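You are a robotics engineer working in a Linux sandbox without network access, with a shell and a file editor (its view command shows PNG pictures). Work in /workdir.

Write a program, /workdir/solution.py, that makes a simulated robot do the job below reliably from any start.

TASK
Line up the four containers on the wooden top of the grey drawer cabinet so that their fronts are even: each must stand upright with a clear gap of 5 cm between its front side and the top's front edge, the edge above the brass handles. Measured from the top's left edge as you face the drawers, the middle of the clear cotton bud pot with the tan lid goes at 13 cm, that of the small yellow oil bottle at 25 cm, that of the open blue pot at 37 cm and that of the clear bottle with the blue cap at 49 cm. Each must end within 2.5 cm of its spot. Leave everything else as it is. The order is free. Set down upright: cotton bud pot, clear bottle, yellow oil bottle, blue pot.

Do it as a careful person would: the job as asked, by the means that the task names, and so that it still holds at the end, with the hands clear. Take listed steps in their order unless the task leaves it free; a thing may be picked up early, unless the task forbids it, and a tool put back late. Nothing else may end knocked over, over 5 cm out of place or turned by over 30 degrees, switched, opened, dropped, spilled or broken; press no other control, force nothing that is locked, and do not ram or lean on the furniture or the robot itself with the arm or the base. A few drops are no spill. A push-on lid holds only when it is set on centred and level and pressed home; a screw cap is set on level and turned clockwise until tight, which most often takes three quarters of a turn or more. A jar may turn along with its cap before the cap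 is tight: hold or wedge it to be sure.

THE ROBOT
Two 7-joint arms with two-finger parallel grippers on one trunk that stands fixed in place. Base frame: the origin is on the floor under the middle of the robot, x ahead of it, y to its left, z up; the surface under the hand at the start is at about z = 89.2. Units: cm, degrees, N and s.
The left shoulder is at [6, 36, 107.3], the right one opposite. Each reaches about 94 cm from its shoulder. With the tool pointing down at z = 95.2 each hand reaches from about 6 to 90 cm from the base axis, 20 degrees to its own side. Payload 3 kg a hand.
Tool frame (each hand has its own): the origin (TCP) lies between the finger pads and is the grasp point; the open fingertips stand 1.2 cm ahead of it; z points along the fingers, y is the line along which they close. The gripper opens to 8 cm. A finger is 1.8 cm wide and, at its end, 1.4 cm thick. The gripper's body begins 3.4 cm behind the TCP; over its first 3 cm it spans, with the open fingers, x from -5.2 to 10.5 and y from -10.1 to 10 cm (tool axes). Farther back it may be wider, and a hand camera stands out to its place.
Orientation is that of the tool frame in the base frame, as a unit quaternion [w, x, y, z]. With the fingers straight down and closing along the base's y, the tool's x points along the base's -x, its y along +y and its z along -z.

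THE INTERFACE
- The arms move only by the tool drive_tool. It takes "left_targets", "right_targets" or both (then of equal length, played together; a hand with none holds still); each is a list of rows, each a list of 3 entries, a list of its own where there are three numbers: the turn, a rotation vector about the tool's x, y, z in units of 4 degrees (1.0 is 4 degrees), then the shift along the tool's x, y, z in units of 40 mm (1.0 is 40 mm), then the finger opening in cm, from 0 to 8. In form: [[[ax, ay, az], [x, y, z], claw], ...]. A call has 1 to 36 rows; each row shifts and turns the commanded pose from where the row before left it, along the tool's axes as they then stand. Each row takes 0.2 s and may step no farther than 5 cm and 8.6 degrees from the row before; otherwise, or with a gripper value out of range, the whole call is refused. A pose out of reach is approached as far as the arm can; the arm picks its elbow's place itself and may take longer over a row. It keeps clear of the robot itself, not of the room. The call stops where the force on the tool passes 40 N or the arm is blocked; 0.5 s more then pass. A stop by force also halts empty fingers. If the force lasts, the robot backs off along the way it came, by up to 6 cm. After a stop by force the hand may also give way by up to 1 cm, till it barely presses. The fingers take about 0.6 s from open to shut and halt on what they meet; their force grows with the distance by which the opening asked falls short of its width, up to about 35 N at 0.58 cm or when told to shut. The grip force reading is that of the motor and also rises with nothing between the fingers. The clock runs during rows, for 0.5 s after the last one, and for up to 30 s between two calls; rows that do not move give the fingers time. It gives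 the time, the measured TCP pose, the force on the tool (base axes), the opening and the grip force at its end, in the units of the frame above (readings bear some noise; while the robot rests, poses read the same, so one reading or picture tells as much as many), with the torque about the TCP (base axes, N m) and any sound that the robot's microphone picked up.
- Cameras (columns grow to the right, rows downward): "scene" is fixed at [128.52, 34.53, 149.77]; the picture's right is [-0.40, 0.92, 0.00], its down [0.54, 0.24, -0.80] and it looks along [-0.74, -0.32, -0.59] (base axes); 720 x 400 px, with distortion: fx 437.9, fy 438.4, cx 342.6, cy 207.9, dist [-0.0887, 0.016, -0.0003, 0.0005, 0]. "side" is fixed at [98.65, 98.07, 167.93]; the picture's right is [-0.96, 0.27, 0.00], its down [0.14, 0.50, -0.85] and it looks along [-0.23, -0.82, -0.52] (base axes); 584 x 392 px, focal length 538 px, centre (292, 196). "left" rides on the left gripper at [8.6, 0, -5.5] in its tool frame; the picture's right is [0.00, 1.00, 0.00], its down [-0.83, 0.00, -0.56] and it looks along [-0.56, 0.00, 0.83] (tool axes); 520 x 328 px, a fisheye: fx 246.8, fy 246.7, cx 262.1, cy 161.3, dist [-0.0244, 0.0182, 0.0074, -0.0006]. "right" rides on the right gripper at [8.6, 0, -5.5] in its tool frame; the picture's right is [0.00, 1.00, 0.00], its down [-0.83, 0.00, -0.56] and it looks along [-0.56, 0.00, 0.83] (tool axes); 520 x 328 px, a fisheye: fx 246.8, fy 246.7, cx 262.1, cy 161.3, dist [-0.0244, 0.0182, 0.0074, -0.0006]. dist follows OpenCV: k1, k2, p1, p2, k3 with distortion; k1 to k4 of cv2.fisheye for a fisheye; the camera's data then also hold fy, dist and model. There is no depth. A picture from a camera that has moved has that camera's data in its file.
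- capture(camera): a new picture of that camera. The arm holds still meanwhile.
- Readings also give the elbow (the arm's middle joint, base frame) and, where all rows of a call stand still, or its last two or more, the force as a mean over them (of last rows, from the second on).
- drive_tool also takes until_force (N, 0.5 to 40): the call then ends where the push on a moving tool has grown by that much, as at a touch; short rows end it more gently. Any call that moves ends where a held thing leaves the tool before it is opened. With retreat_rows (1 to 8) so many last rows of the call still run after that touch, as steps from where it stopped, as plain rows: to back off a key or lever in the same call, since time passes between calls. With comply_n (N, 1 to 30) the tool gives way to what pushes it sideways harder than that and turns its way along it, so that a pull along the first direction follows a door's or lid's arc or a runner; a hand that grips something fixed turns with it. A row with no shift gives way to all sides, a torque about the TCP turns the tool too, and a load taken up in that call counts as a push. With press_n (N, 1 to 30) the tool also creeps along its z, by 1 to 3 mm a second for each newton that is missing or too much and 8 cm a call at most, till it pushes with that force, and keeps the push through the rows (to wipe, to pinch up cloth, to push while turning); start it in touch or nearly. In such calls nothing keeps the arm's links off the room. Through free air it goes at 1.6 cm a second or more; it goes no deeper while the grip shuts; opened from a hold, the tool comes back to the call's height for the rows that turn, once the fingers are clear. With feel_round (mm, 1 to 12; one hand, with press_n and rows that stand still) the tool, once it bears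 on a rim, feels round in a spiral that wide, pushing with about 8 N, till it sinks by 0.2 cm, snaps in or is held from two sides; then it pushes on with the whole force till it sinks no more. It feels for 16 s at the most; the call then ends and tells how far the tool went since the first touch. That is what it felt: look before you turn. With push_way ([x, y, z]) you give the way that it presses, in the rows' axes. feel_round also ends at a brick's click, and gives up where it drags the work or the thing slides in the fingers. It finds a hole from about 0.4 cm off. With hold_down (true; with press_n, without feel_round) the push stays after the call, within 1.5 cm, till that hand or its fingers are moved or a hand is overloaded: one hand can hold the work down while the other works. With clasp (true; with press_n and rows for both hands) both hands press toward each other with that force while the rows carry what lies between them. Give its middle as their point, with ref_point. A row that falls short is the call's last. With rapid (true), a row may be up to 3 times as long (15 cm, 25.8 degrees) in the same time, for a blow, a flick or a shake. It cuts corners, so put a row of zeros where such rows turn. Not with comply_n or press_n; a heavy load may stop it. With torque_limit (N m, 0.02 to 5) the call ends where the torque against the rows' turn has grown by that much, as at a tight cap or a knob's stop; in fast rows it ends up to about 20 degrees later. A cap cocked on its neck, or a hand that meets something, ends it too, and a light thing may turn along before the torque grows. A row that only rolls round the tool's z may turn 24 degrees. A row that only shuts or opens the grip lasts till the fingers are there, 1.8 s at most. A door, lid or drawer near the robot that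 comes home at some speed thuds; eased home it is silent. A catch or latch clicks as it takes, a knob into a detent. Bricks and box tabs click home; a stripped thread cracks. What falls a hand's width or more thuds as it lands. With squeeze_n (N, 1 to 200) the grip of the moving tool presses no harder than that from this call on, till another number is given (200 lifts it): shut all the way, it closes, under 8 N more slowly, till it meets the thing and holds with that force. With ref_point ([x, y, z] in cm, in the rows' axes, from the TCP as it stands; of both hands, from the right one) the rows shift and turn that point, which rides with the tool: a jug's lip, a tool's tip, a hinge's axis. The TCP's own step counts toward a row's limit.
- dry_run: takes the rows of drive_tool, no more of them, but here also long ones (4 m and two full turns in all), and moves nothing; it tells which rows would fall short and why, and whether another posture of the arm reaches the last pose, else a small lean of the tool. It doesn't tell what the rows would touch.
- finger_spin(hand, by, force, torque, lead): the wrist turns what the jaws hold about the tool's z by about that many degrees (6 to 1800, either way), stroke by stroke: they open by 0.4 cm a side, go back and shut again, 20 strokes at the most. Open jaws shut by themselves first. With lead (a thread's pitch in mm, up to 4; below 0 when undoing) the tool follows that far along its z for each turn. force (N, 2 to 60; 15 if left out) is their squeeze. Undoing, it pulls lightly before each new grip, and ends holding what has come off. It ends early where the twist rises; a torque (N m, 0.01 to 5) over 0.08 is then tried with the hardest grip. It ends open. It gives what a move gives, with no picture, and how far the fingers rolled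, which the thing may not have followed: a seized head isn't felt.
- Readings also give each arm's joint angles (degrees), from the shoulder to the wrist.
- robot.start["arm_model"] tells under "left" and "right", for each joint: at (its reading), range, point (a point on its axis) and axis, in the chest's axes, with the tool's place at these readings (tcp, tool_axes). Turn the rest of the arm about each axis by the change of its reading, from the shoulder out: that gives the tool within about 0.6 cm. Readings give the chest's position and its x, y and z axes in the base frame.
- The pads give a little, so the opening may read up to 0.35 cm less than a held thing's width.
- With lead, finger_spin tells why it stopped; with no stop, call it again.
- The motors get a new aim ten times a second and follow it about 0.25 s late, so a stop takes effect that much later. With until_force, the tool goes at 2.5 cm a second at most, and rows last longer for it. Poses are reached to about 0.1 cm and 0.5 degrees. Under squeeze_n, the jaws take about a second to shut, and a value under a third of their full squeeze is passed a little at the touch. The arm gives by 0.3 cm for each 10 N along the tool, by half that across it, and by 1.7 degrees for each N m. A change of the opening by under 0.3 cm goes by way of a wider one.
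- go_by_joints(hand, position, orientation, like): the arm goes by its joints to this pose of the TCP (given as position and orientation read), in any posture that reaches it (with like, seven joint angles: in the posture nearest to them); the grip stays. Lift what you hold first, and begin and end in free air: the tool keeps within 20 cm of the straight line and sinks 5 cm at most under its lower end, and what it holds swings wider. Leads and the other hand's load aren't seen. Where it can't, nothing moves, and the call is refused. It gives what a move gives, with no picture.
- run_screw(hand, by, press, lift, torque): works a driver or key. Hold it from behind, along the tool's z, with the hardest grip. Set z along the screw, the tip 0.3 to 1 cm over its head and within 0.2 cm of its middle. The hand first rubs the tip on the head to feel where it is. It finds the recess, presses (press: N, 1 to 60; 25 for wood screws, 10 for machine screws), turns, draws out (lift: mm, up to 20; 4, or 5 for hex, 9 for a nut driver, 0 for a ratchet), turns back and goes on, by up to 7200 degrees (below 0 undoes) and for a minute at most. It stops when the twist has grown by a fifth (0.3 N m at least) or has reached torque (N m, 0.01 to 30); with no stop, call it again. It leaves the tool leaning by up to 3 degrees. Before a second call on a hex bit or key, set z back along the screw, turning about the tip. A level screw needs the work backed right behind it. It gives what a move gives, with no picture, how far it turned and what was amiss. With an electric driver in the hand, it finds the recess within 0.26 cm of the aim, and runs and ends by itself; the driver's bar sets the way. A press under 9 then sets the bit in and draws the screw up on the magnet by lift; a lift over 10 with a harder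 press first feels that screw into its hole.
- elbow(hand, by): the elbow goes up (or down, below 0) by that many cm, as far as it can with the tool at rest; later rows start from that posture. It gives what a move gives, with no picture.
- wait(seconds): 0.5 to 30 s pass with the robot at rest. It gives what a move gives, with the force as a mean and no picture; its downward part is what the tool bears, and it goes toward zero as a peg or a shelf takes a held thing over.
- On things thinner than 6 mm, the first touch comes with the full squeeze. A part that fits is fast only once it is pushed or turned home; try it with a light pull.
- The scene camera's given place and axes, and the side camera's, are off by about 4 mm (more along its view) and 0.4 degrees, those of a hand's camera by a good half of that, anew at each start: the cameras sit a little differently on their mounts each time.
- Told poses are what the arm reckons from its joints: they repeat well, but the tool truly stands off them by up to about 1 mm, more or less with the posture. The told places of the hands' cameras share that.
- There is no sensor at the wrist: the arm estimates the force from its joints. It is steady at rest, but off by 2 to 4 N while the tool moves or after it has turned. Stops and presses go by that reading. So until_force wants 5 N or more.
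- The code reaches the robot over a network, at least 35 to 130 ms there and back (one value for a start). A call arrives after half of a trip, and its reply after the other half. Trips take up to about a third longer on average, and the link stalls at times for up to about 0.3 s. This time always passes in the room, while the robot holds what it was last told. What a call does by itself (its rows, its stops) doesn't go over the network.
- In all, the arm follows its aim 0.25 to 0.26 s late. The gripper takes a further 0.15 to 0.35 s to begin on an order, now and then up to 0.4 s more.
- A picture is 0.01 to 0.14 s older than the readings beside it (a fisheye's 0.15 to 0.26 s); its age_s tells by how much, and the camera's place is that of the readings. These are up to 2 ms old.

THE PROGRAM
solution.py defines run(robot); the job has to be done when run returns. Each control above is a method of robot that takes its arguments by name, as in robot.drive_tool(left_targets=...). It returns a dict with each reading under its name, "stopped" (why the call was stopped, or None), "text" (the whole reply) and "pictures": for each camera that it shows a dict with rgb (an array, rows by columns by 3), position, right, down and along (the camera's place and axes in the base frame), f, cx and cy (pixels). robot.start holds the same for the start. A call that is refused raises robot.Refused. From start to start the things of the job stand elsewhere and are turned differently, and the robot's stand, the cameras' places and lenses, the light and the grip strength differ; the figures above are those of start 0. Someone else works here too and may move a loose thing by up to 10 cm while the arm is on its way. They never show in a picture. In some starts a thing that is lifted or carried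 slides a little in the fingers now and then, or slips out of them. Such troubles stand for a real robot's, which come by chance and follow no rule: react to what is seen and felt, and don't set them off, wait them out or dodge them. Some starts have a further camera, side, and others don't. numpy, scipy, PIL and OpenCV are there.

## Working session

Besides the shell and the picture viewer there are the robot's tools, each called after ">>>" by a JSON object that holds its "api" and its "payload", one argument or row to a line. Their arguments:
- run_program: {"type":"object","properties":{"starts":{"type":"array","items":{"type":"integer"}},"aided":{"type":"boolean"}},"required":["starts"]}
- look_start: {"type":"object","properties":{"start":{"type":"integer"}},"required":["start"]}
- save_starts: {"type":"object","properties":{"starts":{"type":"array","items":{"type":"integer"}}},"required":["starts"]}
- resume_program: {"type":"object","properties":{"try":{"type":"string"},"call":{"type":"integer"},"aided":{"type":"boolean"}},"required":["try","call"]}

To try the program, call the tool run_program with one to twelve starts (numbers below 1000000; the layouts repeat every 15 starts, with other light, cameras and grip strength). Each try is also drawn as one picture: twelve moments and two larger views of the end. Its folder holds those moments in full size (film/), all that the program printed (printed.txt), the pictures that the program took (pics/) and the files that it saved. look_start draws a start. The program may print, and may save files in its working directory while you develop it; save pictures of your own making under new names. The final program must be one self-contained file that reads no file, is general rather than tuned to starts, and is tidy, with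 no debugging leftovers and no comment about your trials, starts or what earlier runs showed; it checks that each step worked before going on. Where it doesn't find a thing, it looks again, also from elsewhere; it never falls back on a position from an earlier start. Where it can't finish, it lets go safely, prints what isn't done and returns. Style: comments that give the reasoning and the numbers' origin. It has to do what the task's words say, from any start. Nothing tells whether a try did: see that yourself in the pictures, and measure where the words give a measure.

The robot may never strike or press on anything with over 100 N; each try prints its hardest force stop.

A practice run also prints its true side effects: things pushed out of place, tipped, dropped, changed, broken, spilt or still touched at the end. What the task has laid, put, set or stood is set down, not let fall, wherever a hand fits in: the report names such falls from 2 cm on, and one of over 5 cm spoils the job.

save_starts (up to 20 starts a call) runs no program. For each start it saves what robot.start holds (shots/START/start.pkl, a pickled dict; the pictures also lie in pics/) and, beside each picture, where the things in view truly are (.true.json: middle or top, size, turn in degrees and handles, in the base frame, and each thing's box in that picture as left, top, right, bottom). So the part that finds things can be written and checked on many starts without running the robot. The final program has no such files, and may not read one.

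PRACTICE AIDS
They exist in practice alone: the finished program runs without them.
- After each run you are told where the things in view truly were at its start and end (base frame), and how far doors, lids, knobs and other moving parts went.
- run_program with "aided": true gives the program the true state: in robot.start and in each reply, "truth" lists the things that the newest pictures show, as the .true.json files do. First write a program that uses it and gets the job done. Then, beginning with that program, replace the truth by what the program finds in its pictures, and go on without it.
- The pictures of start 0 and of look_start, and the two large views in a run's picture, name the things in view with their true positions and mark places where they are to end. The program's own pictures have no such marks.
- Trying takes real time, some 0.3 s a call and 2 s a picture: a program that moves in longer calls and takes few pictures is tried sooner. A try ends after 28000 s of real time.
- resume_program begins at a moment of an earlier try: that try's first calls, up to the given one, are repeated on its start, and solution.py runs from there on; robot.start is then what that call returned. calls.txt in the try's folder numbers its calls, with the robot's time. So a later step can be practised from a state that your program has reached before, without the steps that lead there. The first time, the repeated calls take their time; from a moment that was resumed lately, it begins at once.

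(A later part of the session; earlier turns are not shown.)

```bash
cd /workdir/runs; for r in 014 012 009; do cat ${r}_*/log.txt | grep -E "MOVE|squeeze_n" | awk '/MOVE/{m=$0;next} /squeeze/{sub(/.*\] w/,"w");sub(/ F.*/,""); print m " ==> " $0}' | grep cotton | sed 's/MOVE cotton bud pot left //; s/ y.*==>//' | sort | tr '\n' ';'; echo; done; grep -B6 -A8 -E "truth cotton.* tilt [45] " 012_start38/log.txt 008_start21/log.txt -h | grep -E "truth cot|  t[0-9]" | cut -c1-150
```

```text
t0 s0.0 w 7.15 5.0;t10 s0.1 w 7.1 6.5;t28 s0.3 w 7.37 6.6;t35 s0.4 w 7.35 5.6;t35 s0.4 w 7.35 9.7;
t10 s0.1 w 7.1 23.5;t10 s0.1 w 7.11 27.1;t10 s0.1 w 7.16 24.5;t10 s0.1 w 7.17 24.2;t20 s0.2 w 7.15 28.5;t20 s0.2 w 7.24 28.7;t20 s0.2 w 7.28 28.2;t20 s0.2 w 7.31 27.9;t28 s0.3 w 7.31 25.8;t35 s0.4 w 7.29 27.8;t35 s0.4 w 7.32 26.2;t42 s0.5 w 7.3 23.1;t48 s0.5 w 7.32 32.8;
t10 s0.1 w 7.07 33.0;t10 s0.1 w 7.1 24.2;t28 s0.3 w 7.31 27.8;t35 s0.4 w 7.28 26.9;t35 s0.4 w 7.3 21.7;t35 s0.4 w 7.32 23.1;t42 s0.5 w 7.3 24.9;t42 s0.5 w 7.31 27.8;
  t47.9 left 3 {'squeeze_n': 30.0} [78.75, 6.85, 96.6] w 7.11 27.1 F [-1.2, 0.3, -0.3] q [24, 44, -4, 71, 3, 55, 1]  
        truth cotton bud pot [79.0, 6.7, 94.0] -> [79.0, 6.7, 95.4] tilt 0 yaw 23.0
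  t49.5 left 5  [78.73, 6.84, 98.12] w 7.11 26.5 F [-0.5, 0.5, -1.9] q [24, 43, -4, 70, 3, 57, 1]  
        truth cotton bud pot [79.0, 6.7, 95.4] -> [79.8, 15.8, 95.4] tilt 4 yaw 25.0
  t52.3 left 10  [79.92, 15.71, 98.32] w 7.09 26.4 F [-1.0, -0.2, 0.7] q [18, 39, -4, 77, 4, 54, -7]  
        truth cotton bud pot [79.8, 15.8, 95.4] -> [79.8, 15.7, 94.2] tilt 4 yaw 25.0
  t54.4 left 6 {'until_force': 7.0} [79.95, 15.69, 97.08] w 7.09 26.1 F [-1.4, 1.4, 0.3] q [18, 40, -4, 78, 4, 53, -7] stopped in row 6 (left hand): t
        truth cotton bud pot [79.8, 15.7, 94.2] -> [80.2, 15.9, 93.9] tilt 0 yaw 28.0
  t55.9 left 3  [79.95, 15.68, 97.08] w 8.0 0.1 F [-1.7, 1.4, 1.2] q [18, 40, -4, 78, 4, 53, -7]  
  t57.7 left 6  [79.96, 15.7, 101.18] w 8.0 0.1 F [0.3, -1.8, 1.2] q [18, 38, -4, 75, 4, 58, -7]  
  t59.3 left 5  [79.92, 15.73, 107.79] w 8.0 0.0 F [-1.7, 1.4, -0.4] q [18, 36, -4, 68, 3, 66, -6]  
  t62.0 left 11  [53.92, 33.05, 125.95] w 8.0 0.0 F [1.4, -0.6, -0.6] q [10, -23, -10, 119, 12, 71, -52]  
  t23.2 left 11 {'until_force': 7.0} [78.57, 10.7, 96.7] w 8.0 0.0 F [0.2, 0.0, -0.1] q [21, 40, -2, 78, 1, 52, 4]  
        truth cotton bud pot [78.8, 10.8, 93.9] -> [78.7, 10.7, 94.0] tilt 0 yaw 156.0
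  t24.8 left 3 {'squeeze_n': 30.0} [78.57, 10.7, 96.7] w 7.07 32.7 F [0.5, 0.0, 0.0] q [21, 40, -2, 78, 1, 52, 4]  
        truth cotton bud pot [78.7, 10.7, 94.0] -> [79.0, 10.6, 95.3] tilt 5 yaw 156.0
  t26.4 left 5  [78.57, 10.74, 98.22] w 7.07 33.1 F [-0.6, 0.7, -1.4] q [21, 39, -2, 77, 1, 53, 4]  
        truth cotton bud pot [79.0, 10.6, 95.3] -> [77.0, 19.0, 95.3] tilt 5 yaw 156.0
  t28.7 left 7  [76.55, 19.15, 98.2] w 7.07 33.1 F [0.4, -0.3, -0.9] q [15, 31, -2, 91, 2, 48, -3]  
        truth cotton bud pot [77.0, 19.0, 95.3] -> [77.0, 19.0, 94.2] tilt 4 yaw 156.0
  t30.7 left 7 {'until_force': 7.0} [76.56, 19.13, 97.05] w 7.07 33.0 F [-1.1, -0.3, 5.5] q [15, 32, -2, 91, 2, 47, -3]  
        truth cotton bud pot [77.0, 19.0, 94.2] -> [77.3, 19.4, 94.1] tilt 2 yaw 162.0
  t32.7 left 3  [76.55, 19.12, 97.04] w 8.0 0.0 F [-0.1, -0.9, -1.0] q [15, 32, -2, 91, 2, 47, -3]  
        truth cotton bud pot [77.3, 19.4, 94.1] -> [77.2, 19.2, 93.9] tilt 0 yaw 161.0
  t34.5 left 6  [76.46, 19.19, 100.77] w 8.0 0.0 F [0.7, -0.7, -0.7] q [15, 29, -2, 90, 2, 51, -3]  
  t36.1 left 5  [76.46, 19.15, 107.86] w 8.0 0.0 F [-0.8, 0.5, -0.2] q [15, 26, -2, 84, 1, 60, -2]  
  t38.7 left 10  [53.96, 32.91, 125.97] w 8.0 0.1 F [0.8, -0.3, -0.9] q [9, -22, -9, 119, 12, 71, -52]  
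```

```bash
cd /workdir && ls && cat build.sh && wc -l src/*.py && cat src/a_head.py src/b1_view.py
```

```text
build.sh
dev
log.txt
pics
runs
shots
solution.py
src
start0
#!/bin/sh
cd /workdir; cat src/*.py > solution.py; [ "$1" = log ] && cat dev/logger.py >> solution.py; python3 -c "import ast;exec(open('solution.py').read())" && wc -l solution.py
  117 src/a_head.py
  127 src/b1_view.py
  200 src/b2_find.py
  309 src/c_plan.py
  108 src/d_arms.py
  234 src/e_job.py
 1095 total
"""Line up four containers along the front edge of the drawer cabinet's wooden top.

Both hands go to parking places from which their cameras overlook the cabinet. From there the program
measures the top's edges, and then repeats one round until it sees all four containers on their spots:
find the containers, plan a move, check the plan from close by, grip, carry, set down, park.
A step that fails ends only its round: the container is set down and the next round begins with new pictures.

Units are cm, degrees and N. A "height" is measured from the top's surface. A hand's pose is
[x, y, z, yaw, tilt]: the fingers close along a level line and lean by tilt from straight down toward the
direction yaw. A container gripped so stays upright for as long as the tilt stays the same.
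"""
import contextlib
import functools
from dataclasses import dataclass

import cv2
import numpy as np
from scipy import ndimage
from scipy.spatial.transform import Rotation

# ---------------------------------------------------------------- the task

TOP_Z = 89.2     # the work surface, from the robot's description
FRONT_GAP = 5.0  # from the task


@dataclass(frozen=True)
class Container:
    """A round container; all figures but from_left and squeeze follow from its own measures."""
    name: str
    from_left: float   # where the task wants its middle
    solids: tuple      # (radius, height) of the cylinders, standing on the top, that enclose it
    grip_width: float  # its width where it is gripped
    grip_depth: float  # how far under its highest point that is
    opening: float     # a good cm to spare on each side, where the gripper's 8 cm allow it
    squeeze: float     # firm, and the firmer the heavier it is

    @property
    def radius(self):
        return self.solids[0][0]

    @property
    def height(self):
        return self.solids[-1][1]


BUDS = Container("cotton bud pot", 13.0, ((3.7, 9.5),), 7.25, 2.0, 8.0, 7.0)
OIL = Container("yellow oil bottle", 25.0, ((1.2, 4.3), (0.4, 6.0)), 2.4, 2.6, 5.0, 7.0)
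POT = Container("blue pot", 37.0, ((3.55, 8.5),), 7.0, 2.0, 8.0, 7.0)
BOTTLE = Container("clear bottle", 49.0, ((3.5, 10.0), (2.35, 14.2)), 4.6, 1.3, 7.5, 12.0)
CONTAINERS = (BUDS, OIL, POT, BOTTLE)

HANDS = ("left", "right")
# 37 cm over the surface a fisheye takes in the whole top. The two hands look at right angles to each other,
# so that what is hidden from one shows to the other, and stand far enough out to leave each other room to work.
PARKED = {"left": np.array([54.0, 33.0, 126.0, -50.0, 20.0]),
          "right": np.array([43.0, -34.0, 126.0, 40.0, 20.0])}
FULL_OPENING, FINGERTIP, PALM = 8.0, 1.2, 3.4  # from the robot's description; the last two count from the TCP


def other_hand(hand):
    return HANDS[1 - HANDS.index(hand)]


def without(places, item):
    return {other: at for other, at in places.items() if other is not item}


def distance(a, b):
    return np.linalg.norm(np.subtract(a, b), axis=-1)


def unit(vectors):
    return vectors / (np.linalg.norm(vectors, axis=-1, keepdims=True) + 1e-9)


def heading(yaw):
    angle = np.radians(yaw)
    return np.stack([np.cos(angle), np.sin(angle)], -1)


def grid(*axes):
    """Every combination of the given coordinates, as points along the last axis."""
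    return np.stack(np.meshgrid(*axes, indexing="ij"), -1)


def at_height(xy, height):
    """Points in the base frame, that high over the top."""
    xy = np.asarray(xy)
    return np.concatenate([xy, np.broadcast_to(TOP_Z + height, xy.shape[:-1])[..., None]], -1)


def tool_rotation(yaw, tilt):
    return Rotation.from_euler("ZY", [yaw, 180.0 - tilt], degrees=True)


@dataclass
class Top:
    """The wooden top. Facing the drawers, u runs to the right from its left edge and v back from its front edge."""
    corner: np.ndarray  # the front left one
    yaw: float          # the direction of v
    width: float
    free_depth: float   # the v at which the small parts cabinet on its back end begins

    @property
    def axes(self):
        return np.array([heading(self.yaw - 90.0), heading(self.yaw)])

    def to_base(self, uv):
        return self.corner + np.asarray(uv) @ self.axes

    def from_base(self, xy):
        return (np.asarray(xy) - self.corner) @ self.axes.T

    def spot(self, item):
        """The gap is to the container's front side, so its middle lies a radius farther back."""
        return self.to_base([item.from_left, FRONT_GAP + item.radius])


# ---------------------------------------------------------------- pictures

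def ramp(value, zero_at, one_at):
    return np.clip((value - zero_at) / (one_at - zero_at), 0.0, 1.0)


def sample(image, pixels):
    """The image's values at these (column, row) pairs; 0 outside it. OpenCV takes under 32767 at a time."""
    flat = np.float32(pixels).reshape(-1, 1, 2)
    values = np.concatenate([cv2.remap(image, flat[k:k + 30000], None, cv2.INTER_LINEAR)
                             for k in range(0, len(flat), 30000)])
    return values.reshape(pixels.shape[:-1] + image.shape[2:])


def best_offset(score, reach, rounds, count):
    """The offset within +-reach that has the best score(offsets, grid step), by ever finer grids, and that score."""
    reach = np.array(reach, float)
    best = np.zeros(len(reach))
    for _ in range(rounds):
        offsets = best + grid(*[np.linspace(-r, r, count if r else 1) for r in reach]).reshape(-1, len(reach))
        steps = 2 * reach / (count - 1)
        scores = score(offsets, steps.max())
        best, reach = offsets[np.argmax(scores)], 1.5 * steps
    return best, scores.max()


class Camera:
    """What stays the same from one picture of a hand camera to the next."""

    def __init__(self, picture, tool_position, tool_turn):
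        self.mount = tool_turn.inv().apply(picture["position"] - tool_position)
        self.mount_axes = tool_turn.inv().apply([picture["right"], picture["down"], picture["along"]])
        self.shift = np.zeros(3)  # from its told place to its true one, along its own axes
        self.wood = None          # the tone in which it shows the wooden top

    def calibrate(self, views):
        """Find the camera's true place from where it shows the fingers.

        The told place is off by 2 to 3 mm, and the widest lid leaves just 3 mm beside each finger. Two edges
        of each black pad stand out against the light finger behind it, 0.9 cm outside the jaw: one along the
        finger at x = 0.87, one across it at z = -0.55.
        """
        seams = np.array([seam.reshape(-1, 3) for side in (-1, 1) for seam in (
            grid([0.87], [side], np.linspace(-0.4, 0.95, 10)), grid(np.linspace(-0.72, 0.72, 10), [side], [-0.55]))])

        def contrast(shifts, step):
            outward = max(1.2, 15.0 * step) * seams[..., 1:2] * [1.0, 0.0]  # a good half step, at 25 px a cm
            total = 0.0
            for view in views:
                pixels = view.project_tool(seams * [1.0, view.opening / 2 + 0.9, 1.0], shifts[:, None, None])
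                brightness = np.exp(view.tone[..., 2])
                rise = sample(brightness, pixels + outward) - sample(brightness, pixels - outward)
                total += np.sqrt(np.maximum(rise.mean(2), 0)).mean(1)  # the root makes all four edges count
            return total

        self.shift, _ = best_offset(contrast, (1.0, 1.0, 1.2), 3, 17)


class View:
    """One picture of a hand camera, taken with the fingers at the given opening."""

    def __init__(self, picture, camera, opening):
        self.picture, self.camera, self.opening = picture, camera, opening
        self.axes = np.array([picture["right"], picture["down"], picture["along"]])
        # In logarithms, a colour's ratios stay the same in light and shade. The blur and the 6 calm the grain.
        red, green, blue = cv2.split(np.log(cv2.GaussianBlur(np.float32(picture["rgb"]), (0, 0), 0.8) + 6.0))
        self.tone = cv2.merge([red - green, green - blue, green])
        self.warmth = red - blue
        # The fisheye's picture ends in black 1.07 focal lengths from its centre.
        rows, columns = np.indices(green.shape)
        self.lit = np.float32(np.hypot(columns - picture["cx"], rows - picture["cy"]) < 1.07 * picture["f"])

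    @property
    def position(self):
        return self.picture["position"] + self.camera.shift @ self.axes

    def to_pixels(self, local):
        """OpenCV's fisheye model, with what lies behind the camera kept well outside the picture."""
        x, y, z = np.moveaxis(local, -1, 0)
        lens = self.picture
        off_axis = np.hypot(x, y) + 1e-9
        angle = np.minimum(np.arctan2(off_axis, z), 2.0)
        scale = angle * np.polyval([*lens["dist"][::-1], 1.0], angle ** 2) / off_axis
        return np.stack([lens["f"] * scale * x + lens["cx"], lens["fy"] * scale * y + lens["cy"]], -1)

    def project(self, points):
        return self.to_pixels((points - self.position) @ self.axes.T)

    def project_tool(self, points, shift=None):
        camera = self.camera
        return self.to_pixels((points - camera.mount) @ camera.mount_axes.T - (camera.shift if shift is None else shift))

    def clear(self):
        """1 where the picture shows the room, 0 on the hand's own palm, fingertips and the fingers' slanted roots."""
        jaw = self.opening / 2
        parts = [grid([-3.0, 2.0], [y, y + 2.0], [-PALM]) for y in np.arange(-11.0, 11.0, 2.0)]
        for side in (-1, 1):
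            tip = grid([-1.0, 1.0], [side * (jaw - 0.1), side * (jaw + 1.7)], [-0.65, FINGERTIP])
            root = grid([-1.15, 1.15], [side * (jaw + 0.8), side * (jaw + 2.9)], [-2.0, -4.0])
            parts += [tip, np.concatenate([tip[:, :, :1], root], 2)]
        clear = self.lit.copy()
        for part in parts:
            cv2.fillConvexPoly(clear, cv2.convexHull(np.int32(self.project_tool(part.reshape(-1, 3)).round())), 0.0)
        return clear

    def like(self):
        """For each colour, how much each pixel looks like it, from 0 to 1.

        Colours count from the wood's, which takes out the cast of lamp and camera. As (redder, yellower) the tan
        lid lies at (0, 0.05), grey at (-0.19, -0.31), the yellow at (0, 0.4 and more), the blue pot ("teal") at
        (-0.5, -0.6) and the blue cap at (-0.45, -0.9); the ramps part them about halfway. At their rims the lid
        and the blue pot fade toward grey, which "warm" and "cool" still take in.
        """
        redder, yellower, _ = cv2.split(self.tone - self.camera.wood)
        bluish = ramp(redder, -0.26, -0.33)
        violet = ramp(yellower - 0.6 * redder, -0.42, -0.50)
        return {"tan": ramp(np.hypot(redder, 0.7 * (yellower - 0.03)), 0.17, 0.09),
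                "grey": ramp(np.hypot(redder + 0.19, 0.7 * (yellower + 0.31)), 0.16, 0.09) * self.clear,
                "yellow": ramp(yellower, 0.17, 0.35),
                "teal": bluish * (1 - violet),
                "blue": bluish * violet,
                "warm": ramp(redder + yellower, -0.45, -0.15),
                "cool": ramp(redder, -0.03, -0.25) * (1 - bluish * violet)}
```

```bash
cd /workdir && cat src/b2_find.py
```

```text
# ---------------------------------------------------------------- finding the top

TOP_THICKNESS = 2.2  # of the wooden slab
HANDLE_LEDGE = 1.2   # by which the handles of the small parts cabinet overhang its foot


def wooden_patch(views):
    """The places at the top's height, on a grid of 1 cm, that look wooden in all views."""
    plan = grid(np.arange(15.0, 140.0), np.arange(-80.0, 80.0))
    votes = 0.0
    for view in views:
        # The hand's palm serves as a grey card: wood is warmer than it by about 0.5.
        palm = view.project_tool(grid([0.0, 0.5, 1.0], np.linspace(-6.0, 6.0, 25), [-PALM]))
        grey = np.median(sample(view.warmth, palm)[sample(view.lit, palm) > 0.99])
        votes += sample(view.clear * (view.warmth > grey + 0.24), view.project(at_height(plan, 0.0)))
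    wooden = ndimage.binary_opening(votes > 0.7 * len(views), iterations=2)
    # The containers hide strips of the top, so pieces up to two containers' widths apart belong together.
    labels = ndimage.label(ndimage.binary_dilation(wooden, iterations=8))[0][wooden]
    return plan[wooden][labels == np.argmax(np.bincount(labels, minlength=1))]


def box_round(patch, yaw):
    """The rectangle round the patch that is turned by yaw."""
    axes = Top(np.zeros(2), yaw, 0.0, 0.0)
    low, high = np.percentile(axes.from_base(patch), [0.5, 99.5], axis=0)
    return Top(axes.to_base(low), yaw, *(high - low))


def snugness(patch, top):
    """How much of the patch lies right along the rectangle's sides."""
    uv = top.from_base(patch)
    return np.sum(np.abs([uv, uv - [top.width, top.free_depth]]) < 1.5)


def handle_evidence(views, top):
    """How much more brass shows down the middle of the face under this front edge than toward its sides."""
    face = grid(top.width / 2 + np.array([-3.0, 0.0, 3.0, -18.0, -14.0, 14.0, 18.0]), [0.0], np.arange(-50.0, -5.0, 0.5))
    face = at_height(top.to_base(face[..., :2]), face[..., 2])
    best = 0.0
    for view in views:
        if top.from_base(view.position[:2])[1] < -8.0:  # only a camera well in front of the face sees it
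            brass = sample(np.maximum(view.like["tan"], view.like["yellow"]), view.project(face))
            best = max(best, brass[:3].mean() - brass[3:].mean())
    return best


def edge_line(views, ends, thickness):
    """Move a line that has the wood on its left onto the wood's border, by up to 5 cm. Gives its ends and a score."""
    outward = unit(ends[1] - ends[0])[::-1] * [1, -1]
    along = np.linspace([1.0, 0.0], [0.0, 1.0], 40)

    def contrast(shifts, step):
        line = along @ (ends + shifts[..., None] * outward)
        span = max(0.4, step) * outward
        total = 0.0
        for view in views:
            # A camera outside the edge sees the slab's side too, so for it the wood ends at the lower edge.
            height = -thickness if (view.position[:2] - ends[0]) @ outward > 0 else 0.0
            within, inside, outside, beyond = (view.project(at_height(line + k * span, height)) for k in (-2, -1, 1, 2))
            border = sample(view.like["tan"], within) * sample((1 - view.like["tan"]) * view.clear, beyond)
            drop = sample(view.warmth, inside) - sample(view.warmth, outside)
            total += (border * np.tanh(2.0 * drop)).mean(1)
        return total

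    shifts, score = best_offset(contrast, (5.0, 5.0), 3, 17)
    return ends + shifts[:, None] * outward, score


def find_top(views):
    """Measure the top, and teach the cameras its colour. Gives None where the views leave doubt."""
    patch = wooden_patch(views)
    if len(patch) < 600:  # the row alone needs 53 by 12 cm
        return None
    for view in views:
        view.camera.wood = np.median(sample(view.tone, view.project(at_height(patch, 0.0))), axis=0)
    square = max(range(90), key=lambda yaw: snugness(patch, box_round(patch, yaw)))
    rough = max((box_round(patch, square + turn) for turn in (-180, -90, 0, 90)),
                key=lambda option: handle_evidence(views, option))

    # The front edge gives the direction. Of the sides, only the front 30 cm are sure to be in plain sight.
    (a, b), front_score = edge_line(views, rough.to_base([[3.0, 0.0], [rough.width - 3.0, 0.0]]), TOP_THICKNESS)
    left, left_score = edge_line(views, rough.to_base([[0.0, 30.0], [0.0, 3.0]]), TOP_THICKNESS)
    right, right_score = edge_line(views, rough.to_base([[rough.width, 3.0], [rough.width, 30.0]]), TOP_THICKNESS)
    top = Top(a, np.degrees(np.arctan2(b[0] - a[0], a[1] - b[1])), rough.width, rough.free_depth)
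    top.corner = top.to_base([top.from_base(left)[:, 0] @ [0.3, 0.7], 0.0])  # the left edge beside the row
    top.width = top.from_base(right)[:, 0].mean()

    # The parts cabinet begins where, going back along the middle, no view shows wood any more.
    depths = np.arange(0.0, 70.0)
    middle = at_height(top.to_base(grid(top.width * np.linspace(0.25, 0.75, 30), depths)), 0.0)
    bare = np.max([sample(view.like["tan"], view.project(middle)) for view in views], axis=0).mean(0)
    depth = depths[np.argmax(np.cumsum(bare - 0.4))]
    back, back_score = edge_line(views, top.to_base([[0.75 * top.width, depth], [0.25 * top.width, depth]]), 0.0)
    top.free_depth = top.from_base(back)[:, 1].mean() - HANDLE_LEDGE

    # Real handles and edges score 0.4 and more, chance next to nothing.
    sure = min(handle_evidence(views, top), front_score, left_score, right_score, back_score) > 0.15
    return top if sure and top.width > BOTTLE.from_left + BOTTLE.radius else None


# ---------------------------------------------------------------- finding the containers

@dataclass(frozen=True)
class Look:
    """The opaque, coloured part by which a container is found."""
    colour: str
    rim_colour: str
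    rings: tuple          # (radius, height) of the circles that span that part
    filling: tuple = ()   # (radius, from height, to height) of grey contents under it
    shading: float = 0.0  # the weight of brightness at its outline, for a part that has the wood's own colour


LOOKS = {BUDS: Look("tan", "warm", ((3.67, 8.47), (3.67, 9.5)), (2.3, 0.8, 4.5), 3.0),
         OIL: Look("yellow", "yellow", ((1.16, 2.2), (1.16, 3.85), (0.5, 4.6))),
         POT: Look("teal", "cool", ((2.9, 0.0), (3.22, 0.6), (3.5, 8.5))),
         BOTTLE: Look("blue", "blue", ((2.29, 11.6), (2.29, 14.12)))}
# An outline in plain sight matches to about 0.6; these stand for half and for two thirds of one.
FAIR_MATCH, SURE_MATCH = 0.28, 0.42


def presence(view, item, xy):
    """How well the colours in the view agree with the container standing at each of these places, from 0 to 1."""
    look = LOOKS[item]
    xy = np.asarray(xy)[..., None, :]
    toward = unit(view.position[:2] - xy)
    aside = toward[..., ::-1] * [1, -1]

    def share(colour, points, heights):
        probes = np.array([[*point, height] for point in points for height in heights])
        probes = at_height(xy + probes[:, :1] * aside + probes[:, 1:2] * toward, probes[:, 2])
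        return sample(view.like[colour], view.project(probes)).mean(-1)

    radius, low, high = max(look.rings)[0], look.rings[0][1], look.rings[-1][1]
    heights = low + (high - low) * np.array([0.2, 0.5, 0.8])
    inside = share(look.colour, 0.75 * radius * heading(np.arange(0.0, 360.0, 45.0)), heights)
    if look.filling:  # bare wood is as tan as the lid, but has no cotton buds under it
        radius, low, high = look.filling
        return inside * share("grey", 0.8 * radius * heading(np.linspace(20.0, 160.0, 5)), np.linspace(low, high, 4))
    return inside * (1.0 - share(look.colour, [[-radius - 1.0, 0.0], [radius + 1.0, 0.0]], heights))


def outline(view, item, at):
    """Evenly spaced points in space that make the coloured part's outline, and the way outward in the picture."""
    circle = heading(np.arange(0.0, 360.0, 4.0))
    points = np.concatenate([at_height(at[:2] + radius * circle, at[2] + height) for radius, height in LOOKS[item].rings])
    pixels = view.project(points)
    hull = cv2.convexHull(np.float32(pixels), returnPoints=False).ravel()
    hull = np.append(hull, hull[0])
    marks = np.cumsum([0.0, *distance(pixels[hull[1:]], pixels[hull[:-1]])])
    even = np.linspace(0.0, marks[-1], 72, endpoint=False)
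    points = np.column_stack([np.interp(even, marks, column) for column in points[hull].T])
    pixels = view.project(points)
    return points, unit(np.roll(pixels, -1, 0) - np.roll(pixels, 1, 0))[:, ::-1] * [1, -1]


def fit_outline(views, item, at, reach):
    """Shift an upright container from at = (x, y, height) till its outline lies on edges with its colour inside.

    Gives its place and the match, from 0 to 1.
    """
    look = LOOKS[item]
    weights = np.float32([4.0, 3.0, look.shading]) / 1.5  # the step from wood to grey comes to 0.8
    at = np.array(at, float)

    def match(offsets, step):
        total = 0.0
        for view in views:
            points, outward = outline(view, item, at)
            pixels = view.project(points + offsets[:, None])
            # Compare across most of a grid step, so that no edge falls between two offsets.
            per_cm = view.picture["f"] / distance(points.mean(0), view.position)
            span = max(1.5, max(0.7 * step, 0.08) * per_cm) * outward
            change = (sample(view.tone, pixels - span) - sample(view.tone, pixels + span)) * weights
            total += (sample(view.like[look.rim_colour], pixels - 1.5 * span) * sample(view.lit, pixels + span)
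                      * np.tanh(np.linalg.norm(change, axis=-1))).mean(1)
        return total / len(views)

    for scale in (1.0, 0.35, 0.12):  # the outline is drawn anew for each finer grid
        offset, score = best_offset(match, scale * np.array(reach), 1, 11)
        at += offset
    return at, score


def locate(views, item, top):
    """Search the whole top for the container. Gives the best of three candidates: its match and its place."""
    margin = item.radius - 1.0
    places = top.to_base(grid(np.arange(margin, top.width - margin, 0.7),
                              np.arange(margin, top.free_depth + 4.0, 0.7)).reshape(-1, 2))
    scores = np.array([presence(view, item, places) for view in views])
    candidates = [(0.0, None)]
    for _ in range(3):
        best = np.argmax(np.sum(scores ** 2, axis=0))  # squared, as one clear sight outweighs two faint ones
        showing = [view for view, score in zip(views, scores[:, best]) if score > 0.5]
        if showing:
            at, match = fit_outline(showing, item, [*places[best], 0.0], (2.0, 2.0, 0.0))
            candidates.append((match * max(presence(view, item, at[:2]) for view in showing), at[:2]))
        scores[:, distance(places, places[best]) < 6.0] = 0.0
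    return max(candidates, key=lambda candidate: candidate[0])
```

```bash
cd /workdir && cat src/c_plan.py
```

```text
# ---------------------------------------------------------------- the shapes of hand and arm

# The lengths between the joints in the robot's arm model. The wrist's centre lies behind the TCP and beside the
# tool's axis, and the forearm's axis passes the elbow at an angle.
UPPER_ARM, FOREARM, FOREARM_KINK = 32.7, 39.3, 12.1
WRIST_BEHIND, WRIST_ASIDE = 20.7, 8.8
WRIST_REACH = UPPER_ARM + FOREARM - 0.6  # a fully stretched elbow locks
LEAST_BEND = -15.0  # the sixth joint ends at -33, and a sideways lean uses up some of that
ARM_RADIUS = 7.0    # wrist and forearm are 11 cm thick; the rest is for the arm's own choice of its elbow's place
# Boxes round the gripper's body, as (x, y, z) ranges in the tool frame.
HAND_BOXES = (((-2.2, 2.2), (-10.1, 10.1), (-5.0, -PALM)),  # the palm
              ((-3.0, 3.0), (-10.3, 10.3), (-11.0, -5.0)),  # its thicker back
              ((-5.2, 9.5), (-2.2, 2.2), (-10.0, -4.9)),    # the camera with its bracket
              ((9.5, 11.3), (-2.2, 2.2), (-10.0, -7.5)),    # the camera's rear end
              ((-5.0, 5.0), (-5.5, 9.0), (-29.0, -10.0)))   # the arm's last link

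LEAST_ROOM = 0.5  # about the error of a place seen from afar
EASY_ROOM = 4.0   # more room than this is no better
LIFT = 1.5        # containers go low and round each other: clear of the top, with nowhere to fall
HOVER = FINGERTIP + 1.3  # the TCP's height over a container for the last look at it
TILTS = (0.0, 10.0, 20.0, 28.0, 35.0, 42.0, 48.0, 55.0, 62.0)  # leaning takes the reach from 80 to 93 cm, and no farther


def gap_to(item, across, height):
    """The distance to a standing container from points that far from its axis and that high."""
    return np.min([np.hypot(np.maximum(across - radius, 0), np.maximum(height - top, 0))
                   for radius, top in item.solids], axis=0)


class Grip:
    """One way to hold a container: at this tilt, with the pads' middles or, if shallow, with their ends."""

    def __init__(self, item, tilt, shallow):
        self.item, self.tilt = item, tilt
        sin, cos = np.sin(np.radians(tilt)), np.cos(np.radians(tilt))
        radius = item.grip_width / 2
        # How far the TCP stays short of the container's axis. Leaning pads reach 1.4 cm past the TCP, so even a full
        # grip can give up half of that, which keeps the palm off the rim. A round thing is squeezed out of the pads
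        # if they end much before its widest part: a quarter of the radius is safe, less 0.4 cm for errors.
        # A thin one swings in them unless the TCP is inside it.
        self.short = min(1.4 + radius / 4 - 0.4, 0.8 * radius) if shallow else 0.7 * sin
        self.cost = 0.02 * tilt + (tilt / 40.0) ** 4 + 10.0 * shallow  # upright and full grips come first

        boxes, jaw = list(HAND_BOXES), item.opening / 2
        for side in (-1, 1):
            boxes.append(((-1.0, 1.0), (side * jaw, side * (jaw + 1.5)), (-0.8, FINGERTIP)))
            boxes.append(((-1.1, 1.1), (side * jaw, side * (jaw + 2.7)), (-PALM, -0.8)))
        points = np.concatenate([grid(*[np.linspace(a, b, int(abs(b - a)) + 2) for a, b in box]).reshape(-1, 3)
                                 for box in boxes])
        points = tool_rotation(0.0, tilt).apply(points)
        points = points[np.argsort(points[:, 2])]
        hanging = -points[0, 2]

        # The palm stays 0.4 cm off the rim, and the camera, which hangs under a leaning hand, off the top.
        depth = min(item.grip_depth, (PALM - 0.4 - (item.solids[-1][0] - self.short) * sin) / cos)
        self.raised = max(hanging + LEAST_ROOM - (item.height - depth), 0.0)
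        self.height = item.height - depth + self.raised
        self.hover = item.height + HOVER - self.height
        self.travel_z = TOP_Z + BOTTLE.height + 3.0 + hanging  # all of the hand 3 cm over the tallest container

        # The hand comes from above, so only its lowest point over each place matters.
        _, lowest = np.unique(np.round(points[:, :2] / 0.6), axis=0, return_index=True)
        self.underside = points[lowest] + [-self.short, 0.0, self.height]

    def pose(self, xy, yaw, lift=0.0):
        return np.array([*(xy - self.short * heading(yaw)), TOP_Z + self.height + lift, yaw, self.tilt])

    def held_at(self, pose):
        """The (x, y, height) of a container that sits properly in a hand at this pose."""
        return np.array([*(pose[:2] + self.short * heading(pose[3])), pose[2] - TOP_Z - self.height])


@functools.lru_cache(maxsize=None)
def grips_for(item):
    """The usable grips, the best first. Shallow ones add a good cm of reach where leaning no longer does."""
    grips = [Grip(item, tilt, shallow) for tilt in TILTS for shallow in (False, True) if tilt > 40.0 or not shallow]
    return sorted((grip for grip in grips if grip.raised < 1.0), key=lambda grip: grip.cost)


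@functools.lru_cache(maxsize=None)
def room_table(grip, other):
    """The gap between the hand and another container, by how far (-30 to 30 cm) ahead and aside that one stands."""
    points = grip.underside[grip.underside[:, 2] <= max(other.height + EASY_ROOM, grip.underside[:, 2].min())]
    ahead, aside = np.mgrid[-30:31, -30:31]
    across = np.hypot(ahead[..., None] - points[:, 0], aside[..., None] - points[:, 1])
    return gap_to(other, across, points[:, 2]).min(-1)


def wrist_of(shoulder, tcp, fingers):
    """The wrist's centre; the arm turns it to the side of the tool's axis that faces the shoulder."""
    flange = tcp - WRIST_BEHIND * fingers
    back = shoulder - flange
    return flange + WRIST_ASIDE * unit(back - fingers * np.sum(back * fingers, -1, keepdims=True))


def arm_posture(shoulder, tcp, fingers):
    """For an arm with its elbow up: its stretch, its wrist's downward bend and the middles of balls that cover it."""
    wrist = wrist_of(shoulder, tcp, fingers)
    stretch = distance(wrist, shoulder)
    outward = unit(wrist - shoulder)
    left = unit(np.cross(outward, fingers))
    rise = np.arccos(np.clip((FOREARM ** 2 + stretch ** 2 - UPPER_ARM ** 2) / (2 * FOREARM * stretch), -1, 1))
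    rise += np.radians(FOREARM_KINK)
    up_the_arm = np.sin(rise)[..., None] * np.cross(outward, left) - np.cos(rise)[..., None] * outward
    bend = np.degrees(np.arcsin(outward[..., 2]) - rise - np.arcsin(fingers[..., 2]))
    # The forearm joins the wrist from the left, on both arms.
    balls = (wrist, wrist + 7.0 * left, wrist + 6.0 * left + 10.0 * up_the_arm, wrist + 22.0 * up_the_arm)
    # The fingers must also be able to go straight up by the 4.5 cm that free them.
    return np.maximum(stretch, distance(wrist + [0.0, 0.0, 4.5], shoulder)), bend, balls


# ---------------------------------------------------------------- planning

YAWS = np.arange(-130.0, 131.0, 5.0)
UNDONE = 1000.0  # the cost of leaving a container out, above that of any set of moves


@dataclass
class Move:
    hand: str
    grip: Grip
    path: np.ndarray  # the container's places, from where it stands to where it goes
    yaws: np.ndarray  # the hand's yaw at each
    cost: float

    @property
    def item(self):
        return self.grip.item

    def pick(self, xy, lift=0.0):
        return self.grip.pose(xy, self.yaws[0], lift)

    def carry_poses(self):
        yaws = self.yaws.copy()
        yaws[1:-1] = ndimage.gaussian_filter1d(yaws, 1.0, mode="nearest")[1:-1]  # rounds off the steps of YAWS
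        return [self.grip.pose(xy, yaw, LIFT) for xy, yaw in zip(self.path, yaws)]


def tightness(room):
    return np.maximum(EASY_ROOM - room, 0.0) ** 2


def cheapest_yaws(costs):
    """For costs by path, place and yaw: each path's least total and its yaws, turning by one of YAWS a place at most."""
    count, steps, width = costs.shape
    total, turns = costs[:, 0], []
    for step in range(1, steps):
        turned = np.pad(total, ((0, 0), (1, 1)), constant_values=np.inf) + 0.08  # no turn without a gain
        options = np.stack([turned[:, :-2], total, turned[:, 2:]])
        turns.append(options.argmin(0) - 1)
        total = options.min(0) + costs[:, step]
    index = [total.argmin(1)]
    for turn in reversed(turns):
        index.append(np.clip(index[-1] + turn[np.arange(count), index[-1]], 0, width - 1))
    return total.min(1), YAWS[np.array(index[::-1]).T]


class Planner:
    """Chooses order, hand, grip and way. The hand is 20 cm wide and the spots are 12 cm apart, so all four matter.

    Costs only rank what is allowed; their unit is the cost of having 1 cm less than EASY_ROOM.
    """

    def __init__(self, top, shoulders):
        self.top, self.shoulders = top, shoulders
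        self.setbacks = []  # the moves that were broken off

    def distrust(self, hand, grip):
        """The cost of past setbacks. One with a grip and two with a hand may be chance; after more, others get a turn."""
        grips = [move.grip for move in self.setbacks if move.hand == hand and move.item is grip.item]
        return 5.0 * (max(grips.count(grip) - 1, 0) + max(len(grips) - 2, 0) ** 2)

    def pose_costs(self, hand, grip, xy, others):
        """The cost of holding the container at these places, for each of YAWS; infinite where it can't be done."""
        ahead, aside = heading(YAWS), heading(YAWS + 90.0)
        shoulder, lean = self.shoulders[hand], np.radians(grip.tilt)
        xy = xy[..., None, :]
        fingers = np.column_stack([np.sin(lean) * ahead, np.full(len(YAWS), -np.cos(lean))])
        stretch, bend, balls = arm_posture(shoulder, at_height(xy - grip.short * ahead, grip.height), fingers)

        backward = np.column_stack([ahead @ self.top.axes[1], aside @ self.top.axes[1]])
        gaps = [self.top.free_depth - self.top.from_base(xy)[..., 1] - (backward @ grip.underside[:, :2].T).max(1)]
        for other, at in others.items():
            index = [np.sum((at - xy) * ahead, -1) + 30, np.sum((at - xy) * aside, -1) + 30]
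            gaps.append(ndimage.map_coordinates(room_table(grip, other), index, order=1, mode="nearest"))
        for ball in balls:
            over, height = ball[..., :2], ball[..., 2] - TOP_Z
            gaps.append(np.minimum(self.top.free_depth - self.top.from_base(over)[..., 1], height) - ARM_RADIUS)
            gaps += [gap_to(other, distance(over, at), height) - ARM_RADIUS for other, at in others.items()]
        room = np.min(gaps, axis=0)

        # The last joint turns 119 degrees from the arm's direction at least; a leaning hand that turns far swings
        # the elbow down. The parked hand and the working arm each stand out by up to 13 cm.
        outward = xy - shoulder[:2]
        twist = np.abs(YAWS - np.degrees(np.arctan2(outward[..., 1], outward[..., 0])))
        allowed = ((room > LEAST_ROOM) & (stretch < WRIST_REACH) & (bend > LEAST_BEND)
                   & (twist <= (100.0 if grip.tilt <= 20.0 else 60.0))
                   & (distance(xy, PARKED[other_hand(hand)][:2]) > 27.0))
        sideways = np.sin(lean) * np.sin(np.radians(np.minimum(twist, 90.0)))
        cost = tightness(room) + 0.2 * tightness(WRIST_REACH - stretch) + 0.5 * (twist / 90.0) ** 2 + 10.0 * sideways ** 2
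        return np.where(allowed, cost, np.inf)

    def fits(self, move, at, places):
        """Whether the planned grip is also allowed with the container at this place."""
        costs = self.pose_costs(move.hand, move.grip, at, without(places, move.item))
        return np.isfinite(costs[YAWS == move.yaws[0]]).all()

    def paths(self, item, start, goal, others):
        """The straight way and the bows round it that keep the container over the top and off the others, with costs."""
        line = goal - start
        t = np.linspace(0.0, 1.0, 31)[:, None]
        bows = [(0.5, 0.0)] + [(at, side * by) for at in (0.0, 0.5, 1.0) for by in (8.0, 16.0, 26.0) for side in (-1, 1)]
        handles = np.array([start + at * line + by * unit(line)[::-1] * [-1, 1] for at, by in bows])
        paths = (1 - t) ** 2 * start + 2 * t * (1 - t) * handles[:, None] + t ** 2 * goal
        cost = 0.04 * distance(paths[:, 1:], paths[:, :-1]).sum(1)
        u, v = np.moveaxis(self.top.from_base(paths), -1, 0)
        gaps = [np.min([u, self.top.width - u, v], axis=0), self.top.free_depth - v]
        gaps += [distance(paths, at) - other.radius for other, at in others.items()]
        for gap in np.array(gaps) - item.radius:
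            # A container that already stands too close may still move away.
            cost += np.where(gap.min(1) > min(LEAST_ROOM, gap[0, 0] - 0.05), tightness(gap.min(1)), np.inf)
        return paths[np.isfinite(cost)], cost[np.isfinite(cost)]

    def best_move(self, item, goal, places):
        """The cheapest move that takes the container to the goal in one grip, or None."""
        others = without(places, item)
        paths, path_costs = self.paths(item, places[item], goal, others)
        best, least = None, np.inf
        for grip in grips_for(item) if len(paths) else ():
            for hand in HANDS:
                fixed = path_costs + grip.cost + self.distrust(hand, grip)
                if fixed.min() >= least:
                    continue
                if fixed.min() + self.pose_costs(hand, grip, paths[0, [0, -1]], others).min(1).sum() >= least:
                    continue
                costs = self.pose_costs(hand, grip, paths, others)
                costs[:, 1:-1] *= 0.1  # the whole way between weighs a little more than its two ends
                totals, yaws = cheapest_yaws(costs)
                k = np.argmin(totals + fixed)
                if totals[k] + fixed[k] < least:
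                    least = totals[k] + fixed[k]
                    best = Move(hand, grip, paths[k], yaws[k], least)
        return best

    def moves_aside(self, item, places, keep_free=()):
        """Moves to up to six places, a container's width apart, where it is in nothing's way and easy to take again."""
        others = without(places, item)
        free = self.top.to_base(grid(np.arange(6.0, self.top.width - 5.0, 3.0),
                                     np.arange(7.0, self.top.free_depth - 9.0, 3.0)).reshape(-1, 2))
        costs = np.array([self.pose_costs(hand, grip, np.array([places[item], *free]), others).min(1)
                          for hand in HANDS for grip in grips_for(item)])
        space = np.min([np.full(len(free), 16.0), *(distance(free, at) for at in [*others.values(), *keep_free])], axis=0)
        rank = 0.2 * (costs[:, :1] + costs[:, 1:]).min(0) + 0.5 * costs[:, 1:].min(0) - space
        rank[distance(free, places[item]) < 4.0] = np.inf
        for _ in range(6):
            if np.isfinite(rank.min()):
                aside = free[np.argmin(rank)]
                rank[distance(free, aside) < 7.0] = np.inf
                move = self.best_move(item, aside, places)
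                if move:
                    yield move

    def bring(self, item, places):
        """The cost of getting the container to its spot, if need be with a change of grip, and the first move."""
        spot = self.top.spot(item)
        move = self.best_move(item, spot, places)
        if move:
            return move.cost, move
        # A change of grip helps only where each end, taken by itself, allows some grip.
        if all(self.best_move(item, at, {**places, item: at}) for at in (places[item], spot)):
            for first in self.moves_aside(item, places):
                second = self.best_move(item, spot, {**places, item: first.path[-1]})
                if second:
                    return first.cost + second.cost + 10.0, first
        return np.inf, None

    def best_order(self, places, todo):
        """The cost of the best order for these containers, and its first move."""
        @functools.lru_cache(maxsize=None)
        def solve(left):
            now = {item: self.top.spot(item) if item in todo and item not in left else at for item, at in places.items()}
            best = (UNDONE * len(left), None)
            for item in left:
                cost, move = self.bring(item, now)
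                if move:
                    cost += solve(tuple(other for other in left if other is not item))[0]
                    if cost < best[0]:
                        best = (cost, move)
            return best

        return solve(tuple(todo))

    def next_move(self, places, todo):
        """The next move, or None. Where no order does it all, a container is first set out of the way."""
        cost, move = self.best_order(places, todo)
        if cost < UNDONE:
            return move
        cost -= UNDONE / 2  # an extra move has to gain a container
        for item in places:
            then = [other for other in places if other in todo or other is item]
            for first in self.moves_aside(item, places, [self.top.spot(other) for other in todo if other is not item]):
                total = first.cost + self.best_order({**places, item: first.path[-1]}, then)[0]
                if total < UNDONE:
                    return first
                if total < cost:
                    cost, move = total, first
        return move
```

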